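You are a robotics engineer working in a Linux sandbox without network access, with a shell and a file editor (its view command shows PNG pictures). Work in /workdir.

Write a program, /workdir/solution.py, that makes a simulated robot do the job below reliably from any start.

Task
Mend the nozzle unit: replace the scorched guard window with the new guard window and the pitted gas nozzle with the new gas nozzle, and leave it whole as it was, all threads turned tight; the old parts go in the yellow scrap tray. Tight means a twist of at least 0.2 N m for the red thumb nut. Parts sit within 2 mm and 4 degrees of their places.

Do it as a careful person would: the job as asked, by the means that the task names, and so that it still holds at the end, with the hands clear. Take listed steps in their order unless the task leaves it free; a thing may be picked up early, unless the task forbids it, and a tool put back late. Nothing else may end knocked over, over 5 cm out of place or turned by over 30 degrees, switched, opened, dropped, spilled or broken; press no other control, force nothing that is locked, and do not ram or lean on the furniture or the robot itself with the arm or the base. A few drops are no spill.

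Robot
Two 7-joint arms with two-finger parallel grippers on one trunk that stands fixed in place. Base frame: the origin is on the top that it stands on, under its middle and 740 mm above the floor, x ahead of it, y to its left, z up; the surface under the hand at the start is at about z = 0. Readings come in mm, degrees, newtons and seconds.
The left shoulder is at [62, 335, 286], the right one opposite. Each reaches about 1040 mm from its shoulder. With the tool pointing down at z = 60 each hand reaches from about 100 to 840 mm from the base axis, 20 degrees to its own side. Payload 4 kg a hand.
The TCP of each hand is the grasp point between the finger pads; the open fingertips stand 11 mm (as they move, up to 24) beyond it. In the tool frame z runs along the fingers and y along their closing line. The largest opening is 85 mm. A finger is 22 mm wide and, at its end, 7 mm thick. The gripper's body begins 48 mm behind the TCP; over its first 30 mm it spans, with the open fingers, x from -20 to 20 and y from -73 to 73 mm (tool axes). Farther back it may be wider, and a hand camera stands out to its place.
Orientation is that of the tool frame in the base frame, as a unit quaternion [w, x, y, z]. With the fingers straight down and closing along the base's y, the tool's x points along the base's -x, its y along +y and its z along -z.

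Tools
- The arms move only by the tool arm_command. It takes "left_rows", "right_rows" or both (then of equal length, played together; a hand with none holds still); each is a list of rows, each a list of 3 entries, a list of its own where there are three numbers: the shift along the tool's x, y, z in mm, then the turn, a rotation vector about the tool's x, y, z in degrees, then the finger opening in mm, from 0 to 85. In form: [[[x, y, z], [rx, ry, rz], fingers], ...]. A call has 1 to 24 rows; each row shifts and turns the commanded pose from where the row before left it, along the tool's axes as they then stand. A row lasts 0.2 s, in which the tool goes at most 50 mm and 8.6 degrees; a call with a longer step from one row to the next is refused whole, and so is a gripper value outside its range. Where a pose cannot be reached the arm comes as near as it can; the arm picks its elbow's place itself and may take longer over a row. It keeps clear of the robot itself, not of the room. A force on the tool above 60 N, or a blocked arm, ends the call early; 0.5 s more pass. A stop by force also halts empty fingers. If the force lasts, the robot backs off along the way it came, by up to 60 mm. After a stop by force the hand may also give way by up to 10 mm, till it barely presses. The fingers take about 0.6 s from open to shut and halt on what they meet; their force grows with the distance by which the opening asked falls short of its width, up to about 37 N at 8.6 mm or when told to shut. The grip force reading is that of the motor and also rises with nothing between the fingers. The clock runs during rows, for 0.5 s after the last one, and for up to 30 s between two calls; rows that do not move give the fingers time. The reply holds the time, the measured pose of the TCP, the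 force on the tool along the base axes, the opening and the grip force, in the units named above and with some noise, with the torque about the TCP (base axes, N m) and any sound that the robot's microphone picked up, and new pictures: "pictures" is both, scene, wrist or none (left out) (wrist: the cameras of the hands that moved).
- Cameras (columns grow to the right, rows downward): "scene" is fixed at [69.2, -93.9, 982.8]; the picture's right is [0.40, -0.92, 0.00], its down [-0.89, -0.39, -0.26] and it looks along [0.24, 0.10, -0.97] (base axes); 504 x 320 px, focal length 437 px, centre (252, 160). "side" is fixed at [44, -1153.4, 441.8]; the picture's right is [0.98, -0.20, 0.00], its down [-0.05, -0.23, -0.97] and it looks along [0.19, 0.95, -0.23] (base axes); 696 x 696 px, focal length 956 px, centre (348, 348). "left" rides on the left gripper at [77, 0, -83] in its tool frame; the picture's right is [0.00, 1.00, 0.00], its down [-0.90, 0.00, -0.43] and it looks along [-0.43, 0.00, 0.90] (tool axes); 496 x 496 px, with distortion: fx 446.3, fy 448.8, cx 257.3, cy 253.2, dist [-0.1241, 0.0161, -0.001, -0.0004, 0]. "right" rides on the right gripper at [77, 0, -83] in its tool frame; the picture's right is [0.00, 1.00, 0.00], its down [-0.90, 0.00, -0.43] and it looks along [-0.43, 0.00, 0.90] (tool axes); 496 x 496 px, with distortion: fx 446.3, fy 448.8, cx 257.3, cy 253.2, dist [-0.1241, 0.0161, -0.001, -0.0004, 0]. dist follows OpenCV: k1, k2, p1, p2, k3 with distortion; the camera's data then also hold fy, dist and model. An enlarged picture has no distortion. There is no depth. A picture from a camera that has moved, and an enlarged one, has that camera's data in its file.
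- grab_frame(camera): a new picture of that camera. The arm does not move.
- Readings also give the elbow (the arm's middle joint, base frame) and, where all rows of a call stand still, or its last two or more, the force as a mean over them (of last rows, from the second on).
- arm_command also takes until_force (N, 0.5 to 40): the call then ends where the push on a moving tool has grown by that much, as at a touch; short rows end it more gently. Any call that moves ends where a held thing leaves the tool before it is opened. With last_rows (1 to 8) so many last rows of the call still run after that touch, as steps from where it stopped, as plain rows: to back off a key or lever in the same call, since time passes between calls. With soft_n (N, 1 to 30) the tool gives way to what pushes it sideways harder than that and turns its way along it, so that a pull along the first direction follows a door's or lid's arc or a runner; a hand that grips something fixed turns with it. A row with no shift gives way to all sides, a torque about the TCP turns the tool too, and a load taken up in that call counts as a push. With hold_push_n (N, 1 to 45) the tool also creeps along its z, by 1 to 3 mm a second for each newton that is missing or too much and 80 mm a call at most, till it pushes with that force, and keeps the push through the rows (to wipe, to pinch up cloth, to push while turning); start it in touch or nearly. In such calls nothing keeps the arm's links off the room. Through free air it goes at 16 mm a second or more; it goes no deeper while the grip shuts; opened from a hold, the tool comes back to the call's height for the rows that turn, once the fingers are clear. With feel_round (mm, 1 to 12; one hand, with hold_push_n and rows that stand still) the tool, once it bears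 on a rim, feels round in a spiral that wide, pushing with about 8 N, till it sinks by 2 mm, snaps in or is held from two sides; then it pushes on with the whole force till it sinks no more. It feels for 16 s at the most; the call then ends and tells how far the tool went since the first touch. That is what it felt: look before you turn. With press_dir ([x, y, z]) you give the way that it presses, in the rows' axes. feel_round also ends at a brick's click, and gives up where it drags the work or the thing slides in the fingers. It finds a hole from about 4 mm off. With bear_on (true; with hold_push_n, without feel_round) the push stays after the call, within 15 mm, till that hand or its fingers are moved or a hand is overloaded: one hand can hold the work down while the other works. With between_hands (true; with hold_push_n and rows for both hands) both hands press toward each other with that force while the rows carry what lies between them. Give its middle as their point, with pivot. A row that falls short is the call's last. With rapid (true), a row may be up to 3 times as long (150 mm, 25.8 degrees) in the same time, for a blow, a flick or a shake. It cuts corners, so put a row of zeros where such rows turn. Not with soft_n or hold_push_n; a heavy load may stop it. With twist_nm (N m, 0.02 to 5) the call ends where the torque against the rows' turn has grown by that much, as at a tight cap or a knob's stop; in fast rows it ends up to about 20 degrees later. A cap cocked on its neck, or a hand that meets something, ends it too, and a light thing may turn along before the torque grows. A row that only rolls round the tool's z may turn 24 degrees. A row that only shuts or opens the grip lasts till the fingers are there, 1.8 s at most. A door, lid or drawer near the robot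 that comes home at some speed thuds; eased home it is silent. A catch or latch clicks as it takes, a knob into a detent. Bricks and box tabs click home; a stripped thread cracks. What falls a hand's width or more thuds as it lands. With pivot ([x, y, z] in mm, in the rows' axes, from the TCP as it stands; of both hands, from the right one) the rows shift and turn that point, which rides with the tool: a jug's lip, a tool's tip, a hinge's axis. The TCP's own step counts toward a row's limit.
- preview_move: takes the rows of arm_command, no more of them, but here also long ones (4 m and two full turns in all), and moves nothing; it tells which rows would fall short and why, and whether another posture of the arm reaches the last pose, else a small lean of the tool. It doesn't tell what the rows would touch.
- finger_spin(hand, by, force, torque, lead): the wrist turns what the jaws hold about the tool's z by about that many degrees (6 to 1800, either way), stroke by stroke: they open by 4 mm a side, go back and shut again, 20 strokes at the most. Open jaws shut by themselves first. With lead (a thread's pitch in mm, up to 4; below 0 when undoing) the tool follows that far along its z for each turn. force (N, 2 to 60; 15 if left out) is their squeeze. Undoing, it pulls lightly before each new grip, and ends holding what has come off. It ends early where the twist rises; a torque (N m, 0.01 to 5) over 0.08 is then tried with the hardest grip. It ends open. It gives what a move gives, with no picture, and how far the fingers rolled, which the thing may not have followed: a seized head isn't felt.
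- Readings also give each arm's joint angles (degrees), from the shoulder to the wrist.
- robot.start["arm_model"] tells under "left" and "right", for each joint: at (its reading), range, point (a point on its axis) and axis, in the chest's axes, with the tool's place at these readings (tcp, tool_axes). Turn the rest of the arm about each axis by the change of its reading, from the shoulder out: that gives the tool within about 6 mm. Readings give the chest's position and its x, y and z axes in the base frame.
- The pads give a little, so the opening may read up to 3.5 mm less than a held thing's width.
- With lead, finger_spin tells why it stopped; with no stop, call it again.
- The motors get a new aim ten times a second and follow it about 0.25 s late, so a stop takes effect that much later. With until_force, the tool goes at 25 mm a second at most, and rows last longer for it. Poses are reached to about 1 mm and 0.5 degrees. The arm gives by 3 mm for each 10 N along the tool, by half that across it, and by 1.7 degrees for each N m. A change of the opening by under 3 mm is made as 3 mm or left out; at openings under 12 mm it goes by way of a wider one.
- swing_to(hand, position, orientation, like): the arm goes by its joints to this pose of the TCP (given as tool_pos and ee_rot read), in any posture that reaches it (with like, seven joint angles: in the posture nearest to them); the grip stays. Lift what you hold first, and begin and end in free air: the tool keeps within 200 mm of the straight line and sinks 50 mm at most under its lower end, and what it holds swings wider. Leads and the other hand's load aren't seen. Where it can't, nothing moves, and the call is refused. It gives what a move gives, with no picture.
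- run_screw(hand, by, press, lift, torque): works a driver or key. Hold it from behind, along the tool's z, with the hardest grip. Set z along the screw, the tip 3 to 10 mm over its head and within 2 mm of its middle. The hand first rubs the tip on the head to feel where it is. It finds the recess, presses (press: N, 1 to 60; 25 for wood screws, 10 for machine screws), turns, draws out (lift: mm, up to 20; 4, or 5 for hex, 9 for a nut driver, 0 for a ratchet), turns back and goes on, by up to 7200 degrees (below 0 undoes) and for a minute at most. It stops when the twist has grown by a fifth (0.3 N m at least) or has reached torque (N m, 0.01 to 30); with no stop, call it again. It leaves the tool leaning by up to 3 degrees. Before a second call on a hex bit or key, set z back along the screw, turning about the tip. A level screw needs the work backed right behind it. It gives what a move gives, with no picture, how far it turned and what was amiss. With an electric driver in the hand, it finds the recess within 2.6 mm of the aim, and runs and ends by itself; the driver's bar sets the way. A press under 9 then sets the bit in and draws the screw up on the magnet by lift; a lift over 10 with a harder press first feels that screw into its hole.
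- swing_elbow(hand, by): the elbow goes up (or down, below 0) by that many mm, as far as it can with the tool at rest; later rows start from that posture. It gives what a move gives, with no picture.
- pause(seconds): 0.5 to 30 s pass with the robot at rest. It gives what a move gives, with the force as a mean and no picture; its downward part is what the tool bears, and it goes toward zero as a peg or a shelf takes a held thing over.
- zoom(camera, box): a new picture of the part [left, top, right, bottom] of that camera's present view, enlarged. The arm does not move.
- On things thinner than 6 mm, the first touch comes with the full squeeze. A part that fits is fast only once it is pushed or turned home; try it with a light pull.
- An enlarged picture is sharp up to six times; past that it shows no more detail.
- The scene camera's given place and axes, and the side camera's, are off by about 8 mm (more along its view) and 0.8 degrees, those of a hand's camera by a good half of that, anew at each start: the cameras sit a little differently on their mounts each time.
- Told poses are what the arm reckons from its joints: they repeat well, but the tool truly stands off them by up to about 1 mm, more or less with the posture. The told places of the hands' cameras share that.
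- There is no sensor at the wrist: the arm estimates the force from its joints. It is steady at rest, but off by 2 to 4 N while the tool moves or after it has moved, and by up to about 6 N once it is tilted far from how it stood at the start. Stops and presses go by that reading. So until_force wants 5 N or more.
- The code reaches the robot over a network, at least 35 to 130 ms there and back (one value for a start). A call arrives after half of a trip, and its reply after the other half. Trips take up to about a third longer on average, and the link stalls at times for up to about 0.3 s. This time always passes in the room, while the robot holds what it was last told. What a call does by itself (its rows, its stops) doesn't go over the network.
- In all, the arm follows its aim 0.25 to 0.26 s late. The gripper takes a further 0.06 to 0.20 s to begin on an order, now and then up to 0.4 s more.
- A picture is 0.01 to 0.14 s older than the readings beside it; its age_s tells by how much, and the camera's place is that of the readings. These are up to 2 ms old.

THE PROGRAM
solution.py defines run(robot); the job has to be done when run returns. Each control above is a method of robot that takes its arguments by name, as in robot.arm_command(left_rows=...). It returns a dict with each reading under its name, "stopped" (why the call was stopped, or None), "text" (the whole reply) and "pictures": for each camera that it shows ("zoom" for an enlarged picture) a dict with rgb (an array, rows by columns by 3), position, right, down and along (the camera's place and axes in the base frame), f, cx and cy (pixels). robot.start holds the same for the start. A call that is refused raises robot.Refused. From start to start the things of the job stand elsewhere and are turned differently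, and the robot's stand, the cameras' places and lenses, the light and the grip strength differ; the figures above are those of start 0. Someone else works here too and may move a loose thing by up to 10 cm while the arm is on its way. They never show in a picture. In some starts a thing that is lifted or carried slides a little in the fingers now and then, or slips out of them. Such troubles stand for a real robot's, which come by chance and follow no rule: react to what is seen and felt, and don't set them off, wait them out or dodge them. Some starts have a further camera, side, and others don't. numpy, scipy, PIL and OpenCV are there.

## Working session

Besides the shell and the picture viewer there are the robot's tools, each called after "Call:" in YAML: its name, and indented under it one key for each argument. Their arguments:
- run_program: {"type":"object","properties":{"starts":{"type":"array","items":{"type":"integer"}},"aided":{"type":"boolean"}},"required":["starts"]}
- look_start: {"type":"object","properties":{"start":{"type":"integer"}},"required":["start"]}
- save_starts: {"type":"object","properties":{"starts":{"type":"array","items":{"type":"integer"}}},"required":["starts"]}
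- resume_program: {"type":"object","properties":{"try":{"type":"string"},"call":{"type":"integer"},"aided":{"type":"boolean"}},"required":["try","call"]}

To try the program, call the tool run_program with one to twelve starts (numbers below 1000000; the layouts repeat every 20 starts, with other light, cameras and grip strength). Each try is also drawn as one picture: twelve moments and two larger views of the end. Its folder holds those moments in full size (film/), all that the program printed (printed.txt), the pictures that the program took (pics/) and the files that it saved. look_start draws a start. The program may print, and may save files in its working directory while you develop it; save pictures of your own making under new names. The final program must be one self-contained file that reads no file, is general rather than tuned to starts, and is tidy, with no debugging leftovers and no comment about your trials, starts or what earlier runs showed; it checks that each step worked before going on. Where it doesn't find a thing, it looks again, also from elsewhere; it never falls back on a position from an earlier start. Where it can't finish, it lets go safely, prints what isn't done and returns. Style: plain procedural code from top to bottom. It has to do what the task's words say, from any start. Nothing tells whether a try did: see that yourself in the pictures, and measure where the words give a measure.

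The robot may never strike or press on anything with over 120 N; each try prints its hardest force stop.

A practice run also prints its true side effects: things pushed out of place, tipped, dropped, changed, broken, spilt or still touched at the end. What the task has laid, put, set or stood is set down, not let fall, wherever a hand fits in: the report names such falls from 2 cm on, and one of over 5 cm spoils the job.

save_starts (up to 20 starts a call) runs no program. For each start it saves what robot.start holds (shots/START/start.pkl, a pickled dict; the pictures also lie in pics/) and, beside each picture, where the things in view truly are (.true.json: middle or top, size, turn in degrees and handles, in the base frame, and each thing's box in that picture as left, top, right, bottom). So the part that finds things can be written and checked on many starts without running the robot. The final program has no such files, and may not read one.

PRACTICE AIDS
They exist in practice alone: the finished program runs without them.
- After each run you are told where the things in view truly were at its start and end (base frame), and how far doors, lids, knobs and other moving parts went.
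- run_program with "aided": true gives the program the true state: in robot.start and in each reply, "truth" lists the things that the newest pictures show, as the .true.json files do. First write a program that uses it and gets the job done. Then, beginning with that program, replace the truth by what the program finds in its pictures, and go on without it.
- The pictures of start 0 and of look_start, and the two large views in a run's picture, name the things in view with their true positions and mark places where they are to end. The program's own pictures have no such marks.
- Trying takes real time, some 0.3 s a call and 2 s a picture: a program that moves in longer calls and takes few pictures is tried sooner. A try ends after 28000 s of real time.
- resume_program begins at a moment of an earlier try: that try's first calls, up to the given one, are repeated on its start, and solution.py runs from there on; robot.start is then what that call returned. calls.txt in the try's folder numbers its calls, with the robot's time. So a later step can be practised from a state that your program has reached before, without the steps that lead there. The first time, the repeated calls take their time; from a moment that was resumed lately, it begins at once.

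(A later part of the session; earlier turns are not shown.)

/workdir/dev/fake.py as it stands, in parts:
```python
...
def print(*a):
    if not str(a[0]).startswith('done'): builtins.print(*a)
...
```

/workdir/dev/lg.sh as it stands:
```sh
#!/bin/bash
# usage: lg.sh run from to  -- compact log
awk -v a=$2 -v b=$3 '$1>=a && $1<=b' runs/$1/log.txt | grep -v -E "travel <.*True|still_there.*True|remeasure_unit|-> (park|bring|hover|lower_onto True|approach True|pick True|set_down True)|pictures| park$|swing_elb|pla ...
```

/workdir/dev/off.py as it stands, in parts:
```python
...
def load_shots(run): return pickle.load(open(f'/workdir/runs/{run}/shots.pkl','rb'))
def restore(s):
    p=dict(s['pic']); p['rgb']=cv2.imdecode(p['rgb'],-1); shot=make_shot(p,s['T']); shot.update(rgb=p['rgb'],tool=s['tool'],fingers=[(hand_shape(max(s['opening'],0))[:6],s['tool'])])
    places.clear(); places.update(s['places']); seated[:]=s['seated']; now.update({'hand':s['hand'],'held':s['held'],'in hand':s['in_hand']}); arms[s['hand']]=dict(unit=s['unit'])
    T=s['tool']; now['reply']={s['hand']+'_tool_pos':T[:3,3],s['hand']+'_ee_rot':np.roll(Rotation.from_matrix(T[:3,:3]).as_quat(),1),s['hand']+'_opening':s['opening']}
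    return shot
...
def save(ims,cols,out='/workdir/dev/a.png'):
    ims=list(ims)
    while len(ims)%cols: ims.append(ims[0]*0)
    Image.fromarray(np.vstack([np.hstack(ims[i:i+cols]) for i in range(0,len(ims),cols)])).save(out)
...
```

```bash
cd /workdir; dev/lg.sh 012_start2 236 247 | grep -v measure; echo; dev/lg.sh 012_start3 140 201 | grep -v -E "measure |look_over|approach"
```

```text
237 * L 3 <234.6 -69.4 119.9|-89.8 0.1> o 68.5 F [0.8 0.4 1.1] Tz 0.08 j7 6 el 218,164,639 
239 * L 6 {uf: 9} <235.1 -70.3 92.0|-89.9 0.1> o 68.5 F [ 0.7 -1.4 1.3] Tz 0.12 j7 4 el 226,148,627 
241 * L 1 <235.0 -70.2 92.5|-89.8 -0.2> o 54.0 F [1.4 0.3 3. ] Tz 0.09 j7 4 el 225,149,628 
241 take block <0.0 0.0 26.2|0.0 0.0> -> None <-0.0 0.0 26.5|0.0 0.0> 
242 * L 2 <234.8 -70.4 106.5|-89.9 0.2> o 54.0 F [-0.2 -0.1 -4.7] Tz -0.09 j7 5 el 220,155,634 
244 * L 4 <235.3 -70.7 141.5|-89.8 0.1> o 0.0 F [ 0.9 -0.5 -0.3] Tz -0.14 j7 7 el 211,174,646 STOP stopped in row 4 (left hand): the held thing left the tool; the command
244 PRINT the block slipped out of the fingers
245 * L 3 <235.3 -70.7 141.4|-89.8 0.1> o 0.0 F [ 0.7 -0.9 0. ] Tz -0.12 j7 7 el 211,174,646 
246 * L 1 <235.3 -70.7 141.4|-89.8 0.1> o 68.0 F [ 0.7 -0.8 0. ] Tz -0.12 j7 7 el 211,174,646 
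246 find block
246 look_over (235.41,-70.40,0) 240

141 * R 1 <470.7 -15.8 114.2|0.3 0.1> o 54.1 F [-1.5 -0.6 1.3] Tz -0.21 j7 -51 el 315,-222,603 
141 take retainer <0.0 0.0 21.4|0.0 0.0> -> None <0.3 0.0 22.2|0.0 0.0> 
142 * R 2 <470.4 -15.9 129.0|0.3 0.1> o 54.1 F [-0.9 0.6 -1. ] Tz -0.35 j7 -51 el 309,-226,608 
143 measure_held shot -> True <0.3 0.0 22.1|0.0 -0.2> 
144 * R 4 <470.6 -15.7 163.8|0.3 0.1> o 54.1 F [-0.6 0.4 -1. ] Tz -0.28 j7 -50 el 299,-236,619 
144 set_down retainer aside
144 hover retainer aside
146 * R 5 <443.9 -66.5 170.7|-18.5 0.1> o 0.0 F [-0.1 -0.4 -0.8] Tz -0.21 j7 -64 el 262,-259,648 STOP stopped in row 4 (right hand): the held thing left the tool; the com
146 PRINT the retainer slipped out of the fingers
147 * R 3 <443.8 -66.4 170.7|-18.5 0.1> o 0.0 F [ 0.1 -0.4 -0.7] Tz -0.21 j7 -64 el 261,-259,649 
148 * R 1 <443.8 -66.3 170.6|-18.5 0.1> o 68.3 F [ 0.1 -0.3 -0.7] Tz -0.20 j7 -64 el 261,-259,649 
148 find retainer
150 * R 4 <493.1 -79.7 240.5|-15.2 0.2> o 68.3 F [-0.5 0. 0.2] Tz -0.22 j7 -54 el 266,-272,648 
151 back_in_seat shot retainer -> False 
151 spot shot retainer -> True <527.5 -218.0 -0.0|-95.1 -0.0 0.0>ERR [ 0.5 -1. -0. ] yaw -0.1 tilt 0 
151 -> find None 
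151 pick retainer aside 1
152 * R 1 <493.0 -79.7 240.3|-15.2 0.2> o 68.3 F [-0.5 0. 0.2] Tz -0.22 j7 -54 el 265,-272,648 
154 * R 15 <528.3 -217.4 86.2|85.2 -0.1> o 68.3 F [ 0. -1.3 1.6] Tz -0.12 j7 42 el 348,-393,586 
156 * R 4 <527.4 -217.6 33.9|85.1 -0.0> o 68.3 F [0.2 0.9 1. ] Tz -0.12 j7 38 el 374,-388,560 
158 * R 3 {uf: 9} <526.8 -217.6 21.3|84.7 -0.0> o 68.3 F [-1.2 -0.2 1.2] Tz -0.08 j7 37 el 380,-385,553 
160 * R 1 <527.1 -217.6 22.0|84.6 0.1> o 54.1 F [0. 0.3 1.5] Tz -0.06 j7 37 el 380,-385,554 
160 take retainer <-0.0 -0.0 21.4|180.0 0.0> -> None <0.4 -0.0 22.0|180.0 0.0> 
161 * R 2 <527.3 -217.3 36.9|84.6 0.1> o 54.1 F [ 0.5 1.7 -2.4] Tz -0.08 j7 38 el 373,-387,562 
162 measure_held shot -> True <0.5 -0.1 22.0|179.9 -0.2> 
162 set_down retainer aside
162 hover retainer aside
164 * R 23 <400.5 -37.1 166.1|87.5 0.0> o 0.0 F [-0.4 -0.4 -0.4] Tz -0.26 j7 21 el 297,-290,631 STOP stopped in row 13 (right hand): the held thing left the tool; the com
164 PRINT the retainer slipped out of the fingers
165 * R 3 <400.7 -37.5 166.1|87.5 -0.1> o 0.0 F [ 0.2 -0.4 -0.5] Tz -0.27 j7 21 el 297,-291,631 
166 * R 1 <400.7 -37.5 166.1|87.5 -0.1> o 68.3 F [ 0.1 -0.4 -0.5] Tz -0.26 j7 21 el 297,-291,631 
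166 find retainer
168 * R 4 <400.5 15.4 240.4|90.1 0.1> o 68.3 F [-0.7 -1.7 1.9] Tz -0.21 j7 23 el 287,-265,634 
169 back_in_seat shot retainer -> False 
169 spot shot retainer -> True <399.3 -180.9 0.0|-59.5 -0.0 0.0>ERR [ 0.3 -0.9 0. ] yaw -0.5 tilt 0 
169 -> find None 
169 pick retainer aside 2
170 * R 1 <400.5 15.3 240.4|90.1 0.1> o 68.3 F [-0.6 -1.7 2. ] Tz -0.22 j7 23 el 287,-265,634 
172 * R 22 <399.4 -181.0 85.9|-59.5 -0.1> o 68.3 F [-1. -0.1 2.5] Tz -0.07 j7 -87 el 248,-267,657 
174 * R 4 <398.4 -180.1 34.1|-59.3 -0.1> o 68.3 F [ 0.3 -1.3 0.3] Tz -0.11 j7 -88 el 287,-247,630 
176 * R 3 {uf: 9} <398.6 -180.8 20.7|-59.3 -0.1> o 68.3 F [-0.8 -1.4 1.3] Tz -0.07 j7 -87 el 298,-242,621 
178 * R 1 <398.9 -180.7 20.9|-59.3 0.0> o 54.1 F [ 0.2 -1.9 1.6] Tz -0.15 j7 -87 el 298,-242,622 
178 take retainer <0.0 0.0 21.4|0.0 0.0> -> None <0.6 0.0 20.9|0.0 0.0> 
179 * R 2 <398.7 -181.1 36.0|-59.3 0.0> o 54.1 F [ 0.7 -1.2 -1.4] Tz -0.19 j7 -89 el 287,-252,631 
180 measure_held shot -> True <0.4 0.1 21.0|-0.0 -0.4> 
180 set_down retainer aside
180 hover retainer aside
182 * R 5 <370.1 -166.0 71.0|-60.4 -0.1> o 54.1 F [0.3 0.6 0.5] Tz -0.27 j7 -93 el 244,-251,656 
183 measure_held shot -> True <0.1 0.1 20.9|0.1 -0.5> 
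183 lower_onto <370.4 -165.5 0.0|-60.0 0.0 0.0>
184 * R 9 {uf: 9} <370.9 -165.5 30.2|-59.9 -0.7> o 54.1 F [-0.2 -0.2 0.7] Tz -0.21 j7 -94 el 275,-228,633 
185 * R 8 {uf: 6} <371.3 -165.2 21.1|-59.7 -0.4> o 54.1 F [-0.1 -1.4 1.8] Tz -0.28 j7 -93 el 284,-226,626 TOUCH6
186 * R 1 <371.2 -165.2 21.0|-59.7 -0.4> o 68.7 F [-0.1 -1.3 2.2] Tz -0.29 j7 -93 el 284,-226,626 
187 * R 2 <370.7 -165.2 77.9|-59.7 -0.4> o 68.7 F [0.5 0. 0.1] Tz -0.14 j7 -92 el 238,-252,659 
188 back_in_seat shot retainer -> False 
188 bring old nozzle tray
188 pick old nozzle tray 0
189 * R 1 <370.6 -165.2 77.1|-59.7 -0.3> o 44.9 F [ 0.7 -0.7 0.9] Tz -0.16 j7 -92 el 239,-251,659 
191 * R 7 <470.0 -14.5 199.6|-40.1 -0.2> o 44.9 F [ 0.7 -1.1 0.4] Tz -0.09 j7 -82 el 261,-209,635 
193 * R 3 <470.7 -14.9 165.5|-39.7 -0.1> o 44.5 F [-0.6 -0.2 1.4] Tz -0.04 j7 -82 el 270,-204,628 
195 * R 10 {uf: 9} <470.4 -15.6 117.6|-39.7 -0.1> o 44.9 F [-0.9 0.4 1.4] Tz -0.01 j7 -83 el 289,-195,612 
197 * R 1 <470.5 -15.5 118.0|-39.7 -0.0> o 25.5 F [-1.4 0.6 1.6] Tz -0.02 j7 -83 el 289,-195,612 
197 take old nozzle <0.0 0.0 31.8|-40.0 0.0> -> None <-0.0 0.2 32.0|90.0 0.0> 
198 * R 2 <470.8 -15.7 133.9|-39.7 -0.0> o 24.8 F [ 0.5 -0.5 0.2] Tz -0.23 j7 -82 el 283,-199,618 
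199 measure_held shot -> True <0.0 0.1 47.2|90.0 0.0> 
199 PRINT the old nozzle slid in the fingers and is gripped anew
200 * R 5 {uf: 6} <470.5 -15.9 133.9|-39.7 -0.1> o 24.8 F [ 0.7 -1.1 1. ] Tz -0.24 j7 -82 el 283,-199,618 TOUCH3
201 * R 1 <470.6 -15.9 133.8|-39.7 -0.1> o 43.5 F [ 1.2 -0.7 0.3] Tz -0.25 j7 -82 el 283,-199,618 
```

```bash
cd /workdir; cat > dev/t18.py <<'EOF'
import glob,re,sys
for part in sys.argv[1].split(','):
  print(part)
  for d in sorted(sum([glob.glob(f'/workdir/runs/{r}_start*') for r in sys.argv[2:]],[]),key=lambda d:(int(d.split('start')[1]),d)):
    L=open(d+'/log.txt').read().split('\n'); out=[]; lastF=''
    for i,l in enumerate(L):
        if ' take '+part in l:
            z=l.split('None <')[1].split('|')[0].split()[2]; o=re.search(r' o ([\d.]+)',L[i-1])[1]; t0=float(l.split()[1]); out.append(f'{z}/{o}')
        if 'INJECT '+part in l: out[-1]+='(inj)'
        elif 'PRINT the '+part in l and 'inj' not in out[-1]: out[-1]+='*%s@%.1fs'%('SLIP' if 'slipped' in l else 'SLID',float(l.split()[1])-t0)
    print('  ',d.split('/')[-1],' '.join(out))
EOF
python3 dev/t18.py retainer 009 010 011 012 | paste - - | cut -c1-200
```

```text
retainer	   009_start0 21.4/53.9 21.8/53.9
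   012_start0 21.4/53.9 21.4/53.9	   009_start1 21.7/54.1 21.4/54.1
   012_start1 21.6/54.1	   009_start2 21.2/54.0 20.8/54.0
   012_start2 20.8/54.0	   009_start3 21.0/54.1 21.2/54.1
   012_start3 22.2/54.1*SLIP@5.2s 22.0/54.1*SLIP@5.3s 20.9/54.1 21.0/54.1	   010_start4 21.7/54.0
   011_start4 21.4/54.0*SLIP@0.9s 21.7/54.0*SLIP@3.2s 21.0/54.0 21.4/54.0	   010_start5 
   011_start5 21.4/54.0 21.5/54.0	   010_start6 21.2/54.1
   011_start6 21.0/54.1 20.8/54.1	   010_start7 21.0/54.0
   011_start7 21.2/54.0 21.4/54.0	   010_start8 21.5/54.1 21.7/54.1*SLIP@2.5s 21.3/54.1
   011_start8 21.7/54.1 21.2/54.1	   010_start9 21.3/54.1
   011_start9 21.6/54.1 21.2/54.1	   010_start10 21.5/54.4 22.2/54.0
   012_start10 21.4/54.0(inj)	   010_start11 21.5/54.0 21.4/54.0
   012_start11 21.6/54.0 22.1/54.0	   010_start12 21.4/54.0 21.4/54.0
   011_start12 20.9/54.0 21.4/54.0	   010_start13 21.2/54.1 22.1/54.1
   010_start14 21.0/53.9 21.2/53.9	   011_start15 21.4/54.1 20.9/54.1
   010_start16 22.1/53.9	   011_start16 21.1/53.9 21.4/53.9*SLIP@8.8s 21.5/53.9
   011_start17 22.0/54.0*SLIP@3.2s 20.9/54.0 21.3/54.0	   011_start18 21.6/54.1 21.2/54.1
   011_start19 21.4/54.0 21.5/54.0	
```

```bash
cd /workdir; python3 dev/ev.py 012 900 | cut -c1-900; grep -n "STOP" runs/012_start3/log.txt | grep -v -E "changed by as much|twist|left the tool" | cut -c1-400
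```

```text
start0 el 482 spin 300-,300-,152T,1T | 244:blo:approF 248:blo:approF 261:blo:"INJECT block <82.1 -109.9" 263:blo:"the block slipped out" 265:blo:find 268:blo:seatF 300:newnoz:"INJECT new nozzle <287.1" 302:newnoz:"the new nozzle slipped" 305:newnoz:find 308:newnoz:seatF 363:firnut:"INJECT first nut <219.7" 364:firnut:+thud 365:firnut:"the first nut slipped" 367:firnut:find 370:firnut:seatF 381:firnut:screwF 381:firnut:screwF 389:firnut:seatF
start1 el 456 spin  | 128:secnut:"INJECT second nut <261.5" 129:secnut:+thud 130:secnut:"the second nut slipped" 132:secnut:find 187:oldnoz:"INJECT old nozzle <363.2" 189:oldnoz:"the old nozzle slipped" 192:oldnoz:find 195:oldnoz:"stopped: neither hand has"
start2 el 431 spin  | 76:firnut:"INJECT first nut <234.9" 78:firnut:"the first nut slipped" 80:firnut:find 203:oldnoz:"INJECT old nozzle <263.1" 205:oldnoz:"the old nozzle slipped" 207:oldnoz:find 244:blo:STOP: the held thing left the tool; 244:blo:"the block slipped out" 246:blo:find 300:newwin:approF 336:blo:"INJECT block <216.4 -84.7" 338:blo:"the block slipped out" 340:blo:find 343:blo:seatF 351:blo:seatF 359:blo:find 362:blo:seatF 370:blo:seatF 373:blo:approF 378:blo:find 381:blo:seatF 389:blo:seatF 392:blo:approF 397:blo:find 400:blo:seatF 408:blo:seatF 411:blo:approF 416:blo:find 419:blo:seatF 427:blo:seatF 430:blo:approF 435:blo:find 438:blo:seatF 446:blo:seatF 449:blo:approF 454:blo:find 457:blo:seatF 466:blo:seatF 469:blo:approF 474:blo:find 477:blo:seatF 485:blo:seatF 488:blo:approF 493:blo:find 496:blo:seatF 504:blo:seatF 507:blo:approF 512:blo:find 515:blo:seatF 523:blo:seat
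start3 el 326 spin 2T | 146:ret:STOP: the held thing left the tool;+thud 146:ret:"the retainer slipped out" 148:ret:find 164:ret:STOP: the held thing left the tool; 164:ret:"the retainer slipped out" 166:ret:find 199:oldnoz:"the old nozzle slid" 293:blo:"INJECT block <308.4 35.4" 295:blo:"the block slipped out" 297:blo:find 300:blo:seatF 338:newnoz:seatF 338:newnoz:find 373:firnut:"INJECT first nut <444.6" 375:firnut:"the first nut slipped" 377:firnut:find 380:firnut:seatF 391:firnut:screwF 391:firnut:screwF 399:firnut:seatF 410:firnut:screwF 410:firnut:screwF 418:firnut:seatF 432:firnut:screwF 432:firnut:screwF 440:firnut:seatF 442:firnut:STOP: the force on the tool passed  456:firnut:screwF 456:firnut:screwF 465:firnut:seatF 536:secnut:"INJECT second nut <350.4" 538:secnut:"the second nut slipped" 540:secnut:find 543:secnut:seatF 543:secnut:"stopped: neither hand has"
start10 el 434 spin  | 148:ret:"INJECT retainer <309.6 28.0" 150:ret:+thud, t 150:ret:"the retainer slipped out" 152:ret:find 155:ret:"stopped: neither hand has"
start11 el 385 spin 227T | 192:blo:"INJECT block <469.0 163.1" 193:blo:+thud 194:blo:"the block slipped out" 196:blo:find 221:oldwin:short 223:oldwin:short 223:oldwin:approF 225:oldwin:short 227:oldwin:short 227:oldwin:approF 240:oldwin:"INJECT old window <322.0" 242:oldwin:"the old window slipped" 244:oldwin:find 270:newwin:approF 318:newnoz:approF 331:newnoz:"INJECT new nozzle <277.9" 333:newnoz:"the new nozzle slipped" 335:newnoz:find 338:newnoz:seatF 443:secnut:"INJECT second nut <313.3" 444:secnut:+thud 445:secnut:+thud, t 445:secnut:"the second nut slipped" 447:secnut:find 450:secnut:seatF 480:secnut:short 482:secnut:short 512:secnut:"stopped: the second nut"
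1206:442  688.0           * L arm_comma 24  <585.6 318.7 285.4|-62.9 -3.0 -179.8> o 39.1 F [ 0.2 -0.7 -0.2] Tz -0.07 j7 60 el 269,359,650 STOP stopped in row 20 (left hand): the force on the tool passed its limit at 69 N (the readings are from after the stop); the commanded pose is now the measured one 
```

View /workdir/runs/012_start3/film.png

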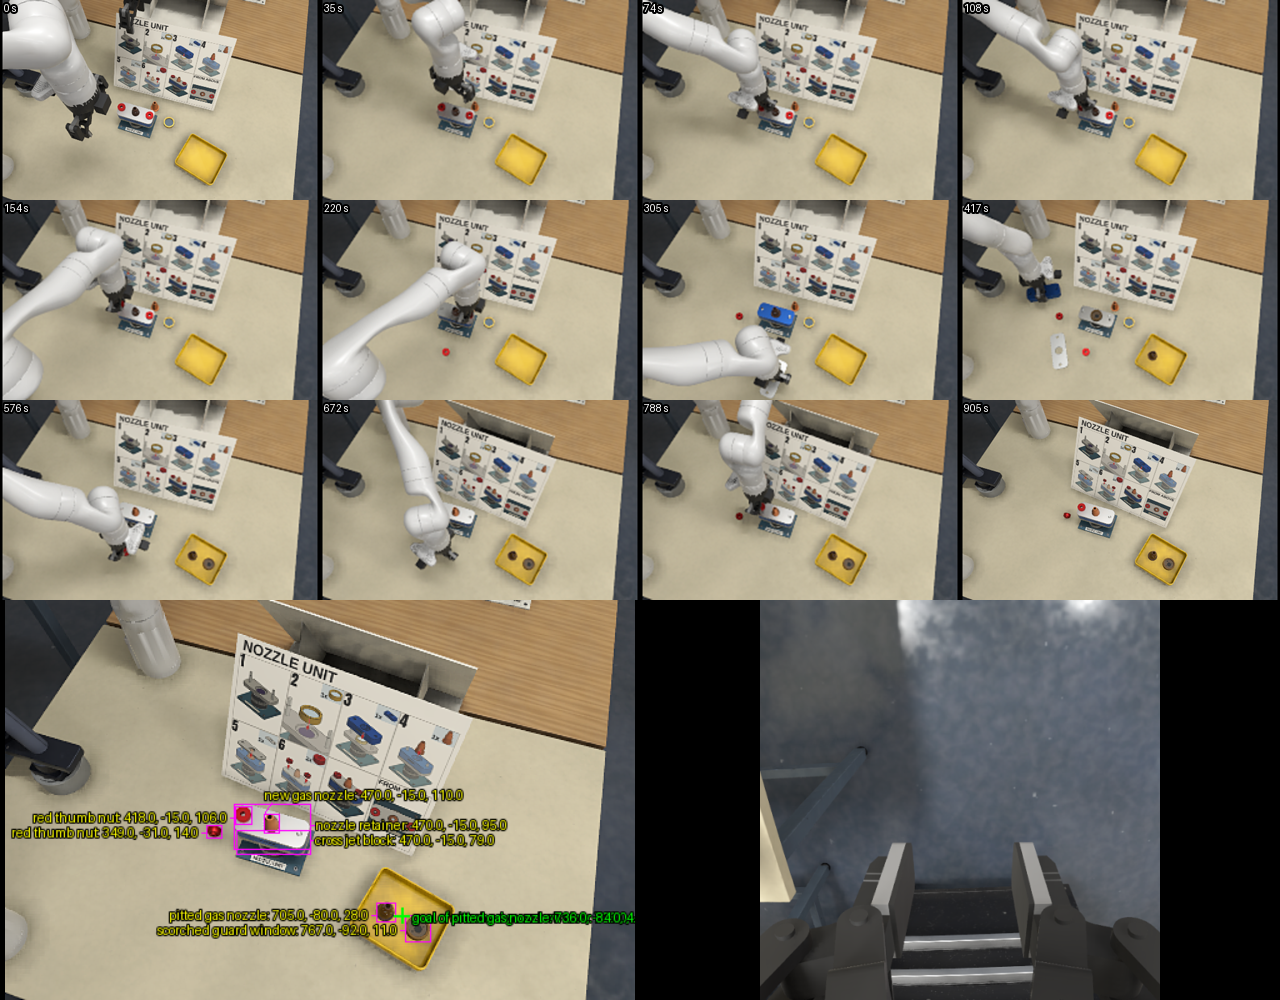

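```bash
cd /workdir; dev/lg.sh 012_start3 375 445 190 | grep -v -E "measure |look_over|approach|measure_held|line_up|hover|screw_on first"; grep -E "spot shot leaflet" runs/012_start3/log.txt
```

```text
375 * R 1 <444.7 -67.1 156.2|105.7 -0.2> o 0.0 F [-0.1 0.3 0.6] Tz 0.08 j7 47 el 310,-304,624 
375 PRINT the first nut slipped out of the fingers
376 * R 3 <444.7 -67.1 156.2|105.7 -0.2> o 0.0 F [-0.1 0.3 0.6] Tz 0.08 j7 47 el 310,-304,624 
377 * R 1 <444.7 -67.1 156.2|105.7 -0.2> o 38.1 F [-0.1 0.2 0.7] Tz 0.07 j7 47 el 310,-304,624 
377 find first nut
379 * R 5 <431.3 -17.0 239.3|105.2 0.4> o 38.1 F [-0.4 -1.2 2.3] Tz -0.04 j7 45 el 287,-280,637 
380 back_in_seat shot first nut -> False 
380 spot shot first nut -> True <441.0 -81.9 16.0|15.7 0.0>ERR [ 0. -0.9 -0. ] yaw 0.0 tilt 180 
380 -> find None 
380 pick first nut unit 1
381 * R 1 <431.3 -17.2 239.4|105.2 0.2> o 38.1 F [-0.4 -1.2 2.4] Tz -0.03 j7 45 el 287,-280,637 
383 * R 9 <449.6 -93.1 91.7|126.2 -50.4> o 38.1 F [-0.3 -0.1 2.5] Tz -0.04 j7 101 el 414,-517,416 
385 * R 3 <449.2 -92.7 47.8|125.4 -49.9> o 38.1 F [-0.9 0.7 2.4] Tz -0.05 j7 102 el 425,-512,390 
387 * R 5 {uf: 9} <448.5 -92.4 27.1|125.7 -50.4> o 38.1 F [ 0.5 -0.4 3. ] Tz 0.23 j7 103 el 429,-513,373 
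389 * R 1 <448.5 -92.5 27.4|125.5 -50.3> o 27.9 F [ 0.3 -0.7 2.9] Tz 0.21 j7 103 el 429,-513,373 
389 take first nut <4.9 13.5 -11.0|-110.0 50.0 0.0> -> None <-0.0 14.3 -11.5|-90.0 50.0 -0.0> 
390 * R 2 <448.8 -92.9 41.7|125.5 -50.3> o 27.9 F [-0.1 -0.4 -0.2] Tz 0.11 j7 103 el 426,-514,384 
391 -> screw_on False 
391 -> screw_on False 
391 set_down first nut aside
393 * R 18 <399.6 -136.1 64.0|169.9 40.3> o 27.9 F [ 0. -0.4 2.9] Tz -0.15 j7 10 el 290,-163,596 
394 lower_onto <411.3 -138.9 13.5|80.0 0.0 90.0>
395 * R 6 {uf: 9} <400.0 -137.2 37.6|170.3 40.6> o 27.9 F [ 0.7 -1.2 2.4] Tz -0.12 j7 3 el 312,-141,564 
396 * R 8 {uf: 6} <400.0 -137.1 28.0|169.6 40.8> o 27.9 F [ 0.6 -1. 2.3] Tz -0.27 j7 1 el 318,-132,552 TOUCH6
397 * R 1 <400.1 -137.1 28.0|169.8 40.4> o 38.4 F [ 1.2 -1.9 1. ] Tz -0.24 j7 2 el 318,-134,555 
398 * R 3 <400.3 -137.1 94.4|169.9 40.4> o 38.4 F [ 2.1 0.1 -0.1] Tz -0.26 j7 17 el 264,-190,626 
399 back_in_seat shot first nut -> False 
399 still_there shot first nut -> False 
399 pick first nut unit 4
400 * R 1 <399.8 -137.0 94.0|169.8 40.4> o 38.4 F [ 2.1 -0.2 -0.1] Tz -0.25 j7 16 el 264,-189,625 
402 * R 8 <427.5 -137.6 97.2|170.2 0.1> o 38.4 F [-0.1 -2.1 2.3] Tz -0.13 j7 98 el 352,-388,583 
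404 * R 3 <426.1 -136.1 58.0|170.8 -0.3> o 38.4 F [ 0.4 -0.6 1.7] Tz -0.12 j7 95 el 372,-375,564 
406 * R 6 {uf: 9} <425.4 -137.3 32.5|170.8 -0.3> o 38.4 F [ 0.3 -0.1 2.3] Tz -0.14 j7 93 el 384,-367,552 
408 * R 1 <425.7 -137.4 32.7|170.8 -0.2> o 27.5 F [0.4 0. 2. ] Tz -0.14 j7 93 el 384,-368,552 
408 take first nut <-0.0 18.7 14.3|-90.0 90.0 0.0> -> None <-0.0 19.3 13.9|-90.0 90.0 0.0> 
409 * R 2 <425.5 -137.8 47.8|170.8 -0.2> o 27.5 F [0.7 0.9 0.3] Tz -0.11 j7 94 el 376,-372,560 
410 -> screw_on False 
410 -> screw_on False 
410 set_down first nut aside
412 * R 16 <468.3 -143.7 69.5|69.7 -0.0> o 27.2 F [ 1.5 -1.2 0.8] Tz 0.02 j7 20 el 332,-313,606 
413 lower_onto <473.2 -132.0 13.5|-20.0 0.0 90.0>
414 * R 6 {uf: 9} <468.5 -146.0 42.0|69.8 0.1> o 27.2 F [-0.4 -0.2 2.5] Tz -0.07 j7 18 el 347,-306,593 
415 * R 8 {uf: 6} <468.6 -146.4 34.4|69.8 0.1> o 27.2 F [-0.2 -1.7 3. ] Tz -0.07 j7 18 el 351,-304,589 TOUCH6
416 * R 1 <468.6 -146.5 34.3|70.3 0.1> o 38.4 F [ 0.4 -1.1 1.2] Tz -0.07 j7 18 el 351,-305,589 
417 * R 3 <467.9 -146.0 100.3|70.3 -0.0> o 38.4 F [0.2 0. 0.6] Tz 0.07 j7 22 el 315,-322,621 
418 back_in_seat shot first nut -> False 
418 pick first nut unit 7
420 * R 20 <188.6 -729.5 378.2|-2.2 0.1> o 38.4 F [0. 1.2 2. ] Tz -0.15 j7 67 el 74,-439,692 
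421 * L 1 <190.0 729.0 379.6|1.8 -0.1> o 37.7 F [-1.1 0.7 -1.6] Tz 0.06 j7 74 el 108,425,693 
423 * L 24 <611.6 243.9 302.9|-72.0 0.0> o 37.7 F [-1. 0.5 -0.5] Tz 0.01 j7 59 el 307,321,626 
424 * L 15 <467.3 -146.6 97.6|-109.6 0.1> o 37.7 F [-0.6 -0.9 -0.7] Tz 0.24 j7 51 el 321,104,527 
426 * L 3 <469.1 -145.9 58.3|-110.9 -0.1> o 37.7 F [-2. 0.2 -0.3] Tz 0.24 j7 52 el 330,98,510 
428 * L 6 {uf: 9} <468.9 -146.0 32.0|-110.4 0.0> o 37.7 F [-1. 0.4 -1.2] Tz 0.12 j7 51 el 335,92,498 
430 * L 1 <468.9 -146.1 32.4|-110.4 -0.1> o 27.5 F [-1. 0.2 -1.2] Tz 0.12 j7 51 el 335,92,498 
430 take first nut <0.0 18.7 14.3|90.0 -90.0 0.0> -> None <-0.0 -18.9 14.4|-90.0 -90.0 0.0> 
431 * L 2 <469.1 -147.0 47.9|-110.4 -0.1> o 27.5 F [-0.9 -0.6 -1.7] Tz -0.16 j7 51 el 332,95,505 
432 -> screw_on False 
432 -> screw_on False 
432 set_down first nut aside
434 * L 5 <418.8 -145.9 69.4|-110.4 0.1> o 27.5 F [-1.2 -0.4 -0.8] Tz 0.11 j7 47 el 305,99,538 
435 lower_onto <423.2 -131.9 13.5|160.0 0.0 -90.0>
436 * L 6 {uf: 9} <418.1 -146.1 42.5|-109.8 -0.1> o 27.5 F [-1.3 -0.3 -1.2] Tz 0.13 j7 46 el 310,93,527 
437 * L 8 {uf: 6} <417.9 -145.7 32.2|-109.8 -0.2> o 27.5 F [-1.5 0.7 0.2] Tz 0.23 j7 45 el 312,90,522 TOUCH7
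438 * L 1 <417.9 -145.8 32.1|-109.8 0.1> o 38.4 F [-1.2 0.9 -0.4] Tz 0.28 j7 46 el 312,89,521 
439 * L 3 <418.2 -144.7 97.7|-109.8 0.1> o 38.4 F [-1.7 -0.8 -2.2] Tz 0.08 j7 46 el 299,107,551 
440 back_in_seat shot first nut -> False 
440 pick first nut unit 10
442 * L 24 <585.6 318.7 285.4|-62.9 -3.0> o 39.1 F [ 0.2 -0.7 -0.2] Tz -0.07 j7 60 el 269,359,650 STOP stopped in row 20 (left hand): the force on the tool passed its limit at 69 N (the read
443 * L 1 <584.8 318.1 315.5|-62.9 -3.0> o 38.1 F [-1.1 0.3 -0.3] Tz 0.03 j7 60 el 262,357,654 
443 travel <190.1 729.4 380.0|2.0 0.0> None -> False 
444 * L 3 <585.3 318.1 379.3|-62.9 -2.9> o 38.1 F [-1.1 -0.5 -0.8] Tz 0.01 j7 60 el 263,355,654 
445 * L swing_to 0 {like: [-72, 13, 0, 75, 0, 92, 70]} <190.1 729.2 379.9|1.8 0.1> o 38.1 F [-2. -0.8 -0.9] Tz 0.00 j7 71 el 92,432,693 
  7   13.8   spot shot leaflet ->  True <520.3 184.7 132.5|-0.9 0.0 63.0> cpu 1.0
 30   62.4   spot shot leaflet ->  True <530.8 183.3 132.5|1.5 -0.0 63.0> cpu 0.9
```

```bash
cd /workdir; ls runs/012_start3/film shots/3 shots/3/pics; python3 -c "
from PIL import Image
import glob
f=sorted(glob.glob('runs/012_start3/film/*'))
ims=[Image.open(x).convert('RGB').resize((640,400)) for x in (f[0],f[8],f[9],f[11])]
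o=Image.new('RGB',(1280,800))
for i,m in enumerate(ims): o.paste(m,(i%2*640,i//2*400))
o.save('dev/a.png')"; grep -h -o '"name": "[^"]*"' shots/*/pics/*.true.json | sort | uniq -c
```

```text
runs/012_start3/film:
00_0s.png
01_35s.png
02_74s.png
03_108s.png
04_154s.png
05_220s.png
06_305s.png
07_417s.png
08_576s.png
09_672s.png
10_788s.png
11_905s.png

shots/3:
pics
start.pkl

shots/3/pics:
000_left.json
000_left.png
000_left.true.json
000_right.json
000_right.png
000_right.true.json
000_scene.json
000_scene.png
000_scene.true.json
000_side.json
000_side.png
000_side.true.json
      4 "name": "bracket leaflet"
     80 "name": "cross jet block"
     80 "name": "new gas nozzle"
     80 "name": "new guard window"
     80 "name": "nozzle retainer"
     80 "name": "nozzle unit leaflet"
     80 "name": "pitted gas nozzle"
    160 "name": "red thumb nut"
    152 "name": "yellow scrap tray"
```

View /workdir/dev/a.png

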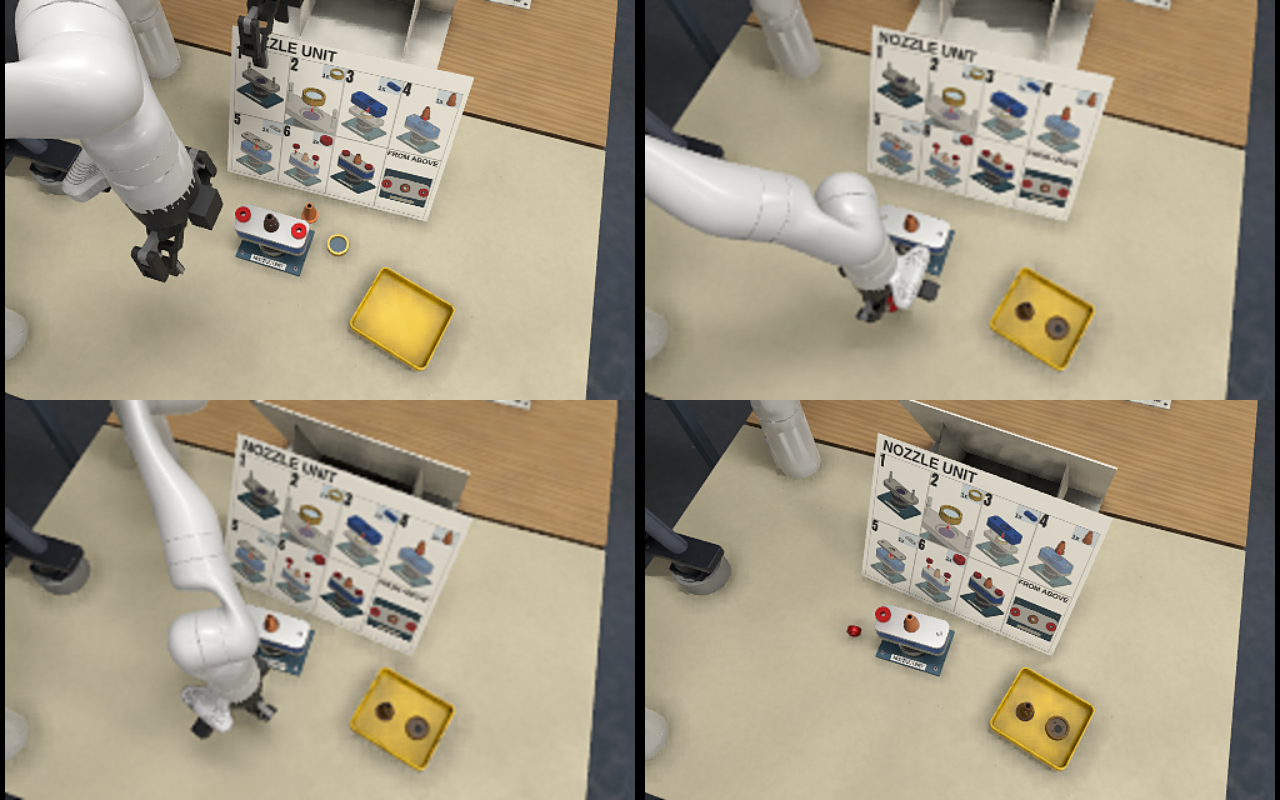

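```bash
cd /workdir; python3 - <<'EOF'
import json,glob
for f in sorted(glob.glob('shots/*/pics/*.true.json')):
    d=json.load(open(f))
    L=d if isinstance(d,list) else d.get('things',d)
    for t in L:
        if 'bracket' in t['name'] or ('leaflet' in t['name'] and '/3/' in f and 'scene' in f): print(f,t)
from PIL import Image
ims=[Image.open(f'shots/{k}/pics/000_side.png').convert('RGB').crop((0,60,696,560)).resize((348,250)) if glob.glob(f'shots/{k}/pics/000_side.png') else Image.new('RGB',(348,250)) for k in range(20)]
o=Image.new('RGB',(348*5,1000))
for i,m in enumerate(ims): o.paste(m,(i%5*348,i//5*250))
o.save('dev/a.png')
EOF
```

```text
shots/16/pics/000_left.true.json {'name': 'bracket leaflet', 'centre': [841.0, -120.0, 133.0], 'size': [420.0, 193.0, 265.0], 'yaw': 90.0, 'tilt': 0, 'foot_top_z': [0.0, 265.0], 'box': [28, 346, 441, 518]}
shots/16/pics/000_right.true.json {'name': 'bracket leaflet', 'centre': [841.0, -120.0, 133.0], 'size': [420.0, 193.0, 265.0], 'yaw': 90.0, 'tilt': 0, 'foot_top_z': [0.0, 265.0], 'box': [354, 393, 523, 522]}
shots/16/pics/000_scene.true.json {'name': 'bracket leaflet', 'centre': [841.0, -120.0, 133.0], 'size': [420.0, 193.0, 265.0], 'yaw': 90.0, 'tilt': 0, 'foot_top_z': [0.0, 265.0]}
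shots/16/pics/000_side.true.json {'name': 'bracket leaflet', 'centre': [841.0, -120.0, 133.0], 'size': [420.0, 193.0, 265.0], 'yaw': 90.0, 'tilt': 0, 'foot_top_z': [0.0, 265.0], 'box': [0, 254, 152, 441]}
shots/3/pics/000_scene.true.json {'name': 'nozzle unit leaflet', 'centre': [527.0, 208.0, 133.0], 'size': [420.0, 193.0, 265.0], 'yaw': 2.0, 'tilt': 0, 'foot_top_z': [0.0, 265.0], 'box': [178, 20, 375, 177]}
```

View /workdir/dev/a.png

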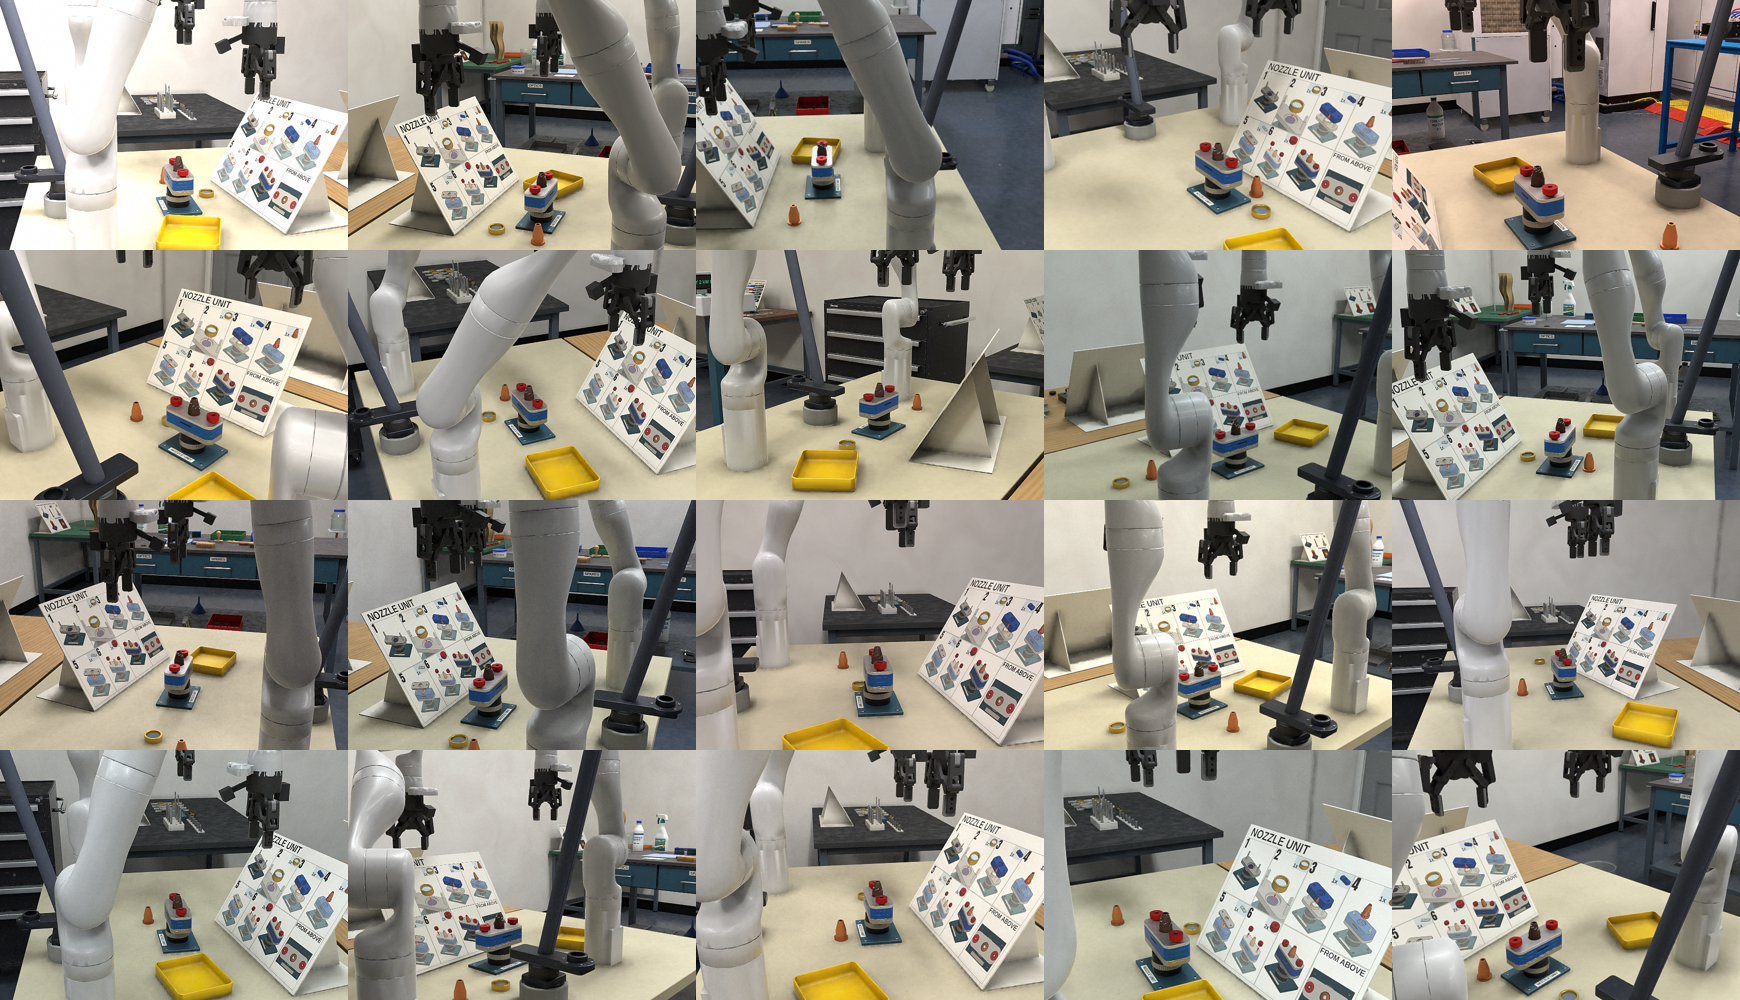

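```bash
cd /workdir; grep -E "lower_onto <|spot shot|PRINT" runs/012_start10/log.txt | sed -E 's/ +/ /g' | cut -c1-140 | tail -9; grep -E "spot shot|measure shot old noz" runs/012_start1/log.txt | sed -E 's/ +/ /g' | cut -c1-160 | tail -6;  dev/lg.sh 012_start2 336 373 | grep -E "spot|measure .*<" | cut -c1-160 | head -20
cat > dev/v1.py <<'EOF'
exec(open('/workdir/dev/off.py').read())
ims=[]
for a in sys.argv[1:]:
    run,n=a.split(':'); s=[s for s in load_shots(run) if s['n']<=int(n)][-1]; ims.append(restore(s)['rgb'])
save(ims,min(len(ims),4))
EOF
python3 dev/v1.py 012_start10:155 012_start1:195 012_start2:351 012_start3:543
```

```text
 77 153.8 lower_onto <210.8 54.5 0.0|60.0 0.0 0.0>
 82 161.3 PRINT done: first nut to aside
129 260.6 lower_onto <434.5 104.4 0.0|60.0 0.0 0.0>
134 268.2 PRINT done: second nut to aside
148 285.4 PRINT INJECT retainer <309.6 28.0 148.4|67.1 -0.2 -0.1>
150 288.3 PRINT the retainer slipped out of the fingers
155 293.4 spot shot retainer -> True <185.2 67.8 -0.0|82.8 -0.0 -0.0>ERR [ 0.2 0.8 -0. ] yaw -1.2 tilt 180 cpu 0.5
155 293.4 PRINT stopped: neither hand has room to grip the retainer
155 293.4 PRINT not done: retainer to aside, old nozzle to tray, block to aside, old window to tray, new window to unit, block to unit, new 
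195 338.4 measure shot old nozzle -> (None,0) raw 0.44 cpu 0.0
195 338.4 measure shot old nozzle -> (<376.6 -146.7 21.8|11.4 -0.0 -101.3>,1.12) ERR [-16.1 -19.7 4.1] yaw 0.0 tilt 102 raw 0.52 cpu 0.0
195 338.4 measure shot old nozzle -> (<371.2 -137.3 21.8|-0.9 -0.0 -101.3>,1.16) ERR [-16.4 -9.7 4.1] yaw 0.0 tilt 102 raw 0.56 cpu 0.0
195 338.4 measure shot old nozzle -> (None,0) raw 0.22 cpu 0.1
195 338.4 measure shot old nozzle -> (None,0) raw 0.29 cpu 0.2
195 338.4 spot shot old nozzle -> True <364.1 -117.1 17.8|-75.0 -0.0 -101.3>ERR [-1.2 -7. 0.1] yaw 0.0 tilt 102 cpu 2.5
343 spot shot block -> False <216.6 -85.0 0.0|-90.1 0.0 0.0>ERR [138.6 13. -14. ] yaw -58.1 tilt 90 
347 measure shot block -> (<78.9 -96.0 -0.0|-24.2 0.0 -0.0>,1.07) ERR [ 0.9 2. -14. ] yaw 7.8 tilt 90 raw 0.53 
347 spot shot block -> True <78.9 -96.0 -0.0|-24.2 0.0 -0.0>ERR [ 0.9 2. -14. ] yaw 7.8 tilt 90 
351 spot shot block -> False <78.9 -96.0 -0.0|-24.2 0.0 -0.0>ERR [ 0.9 2. -14. ] yaw 7.8 tilt 90 
354 measure shot block -> (<68.7 -97.4 0.0|-31.8 0.0 -0.0>,1.11) ERR [ -9.3 0.6 -14. ] yaw 0.2 tilt 90 raw 0.51 
354 measure shot block -> (<87.9 -106.8 -0.0|-26.0 -0.0 -0.0>,1.08) ERR [ 9.9 -8.8 -14. ] yaw 6.0 tilt 90 raw 0.48 
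354 spot shot block -> True <68.7 -97.4 0.0|-31.8 0.0 -0.0>ERR [ -9.3 0.6 -14. ] yaw 0.2 tilt 90 
358 spot shot block -> False <68.7 -97.4 0.0|-31.8 0.0 -0.0>ERR [ -9.3 0.6 -14. ] yaw 0.2 tilt 90 
362 spot shot block -> False <68.7 -97.4 0.0|-31.8 0.0 -0.0>ERR [ -9.3 0.6 -14. ] yaw 0.2 tilt 90 
366 measure shot block -> (<75.3 -98.5 -0.0|-21.9 -0.0 -0.0>,1.06) ERR [ -2.7 -0.5 -14. ] yaw 10.1 tilt 90 raw 0.50 
366 spot shot block -> True <75.3 -98.5 -0.0|-21.9 -0.0 -0.0>ERR [ -2.7 -0.5 -14. ] yaw 10.1 tilt 90 
370 spot shot block -> False <75.3 -98.5 -0.0|-21.9 -0.0 -0.0>ERR [ -2.7 -0.5 -14. ] yaw 10.1 tilt 90 
373 measure shot block -> (<70.7 -99.0 -0.0|-31.9 -0.0 0.0>,1.13) ERR [ -7.3 -1. -14. ] yaw 0.1 tilt 90 raw 0.53 
373 spot shot block -> True <70.7 -99.0 -0.0|-31.9 -0.0 0.0>ERR [ -7.3 -1. -14. ] yaw 0.1 tilt 90 
```

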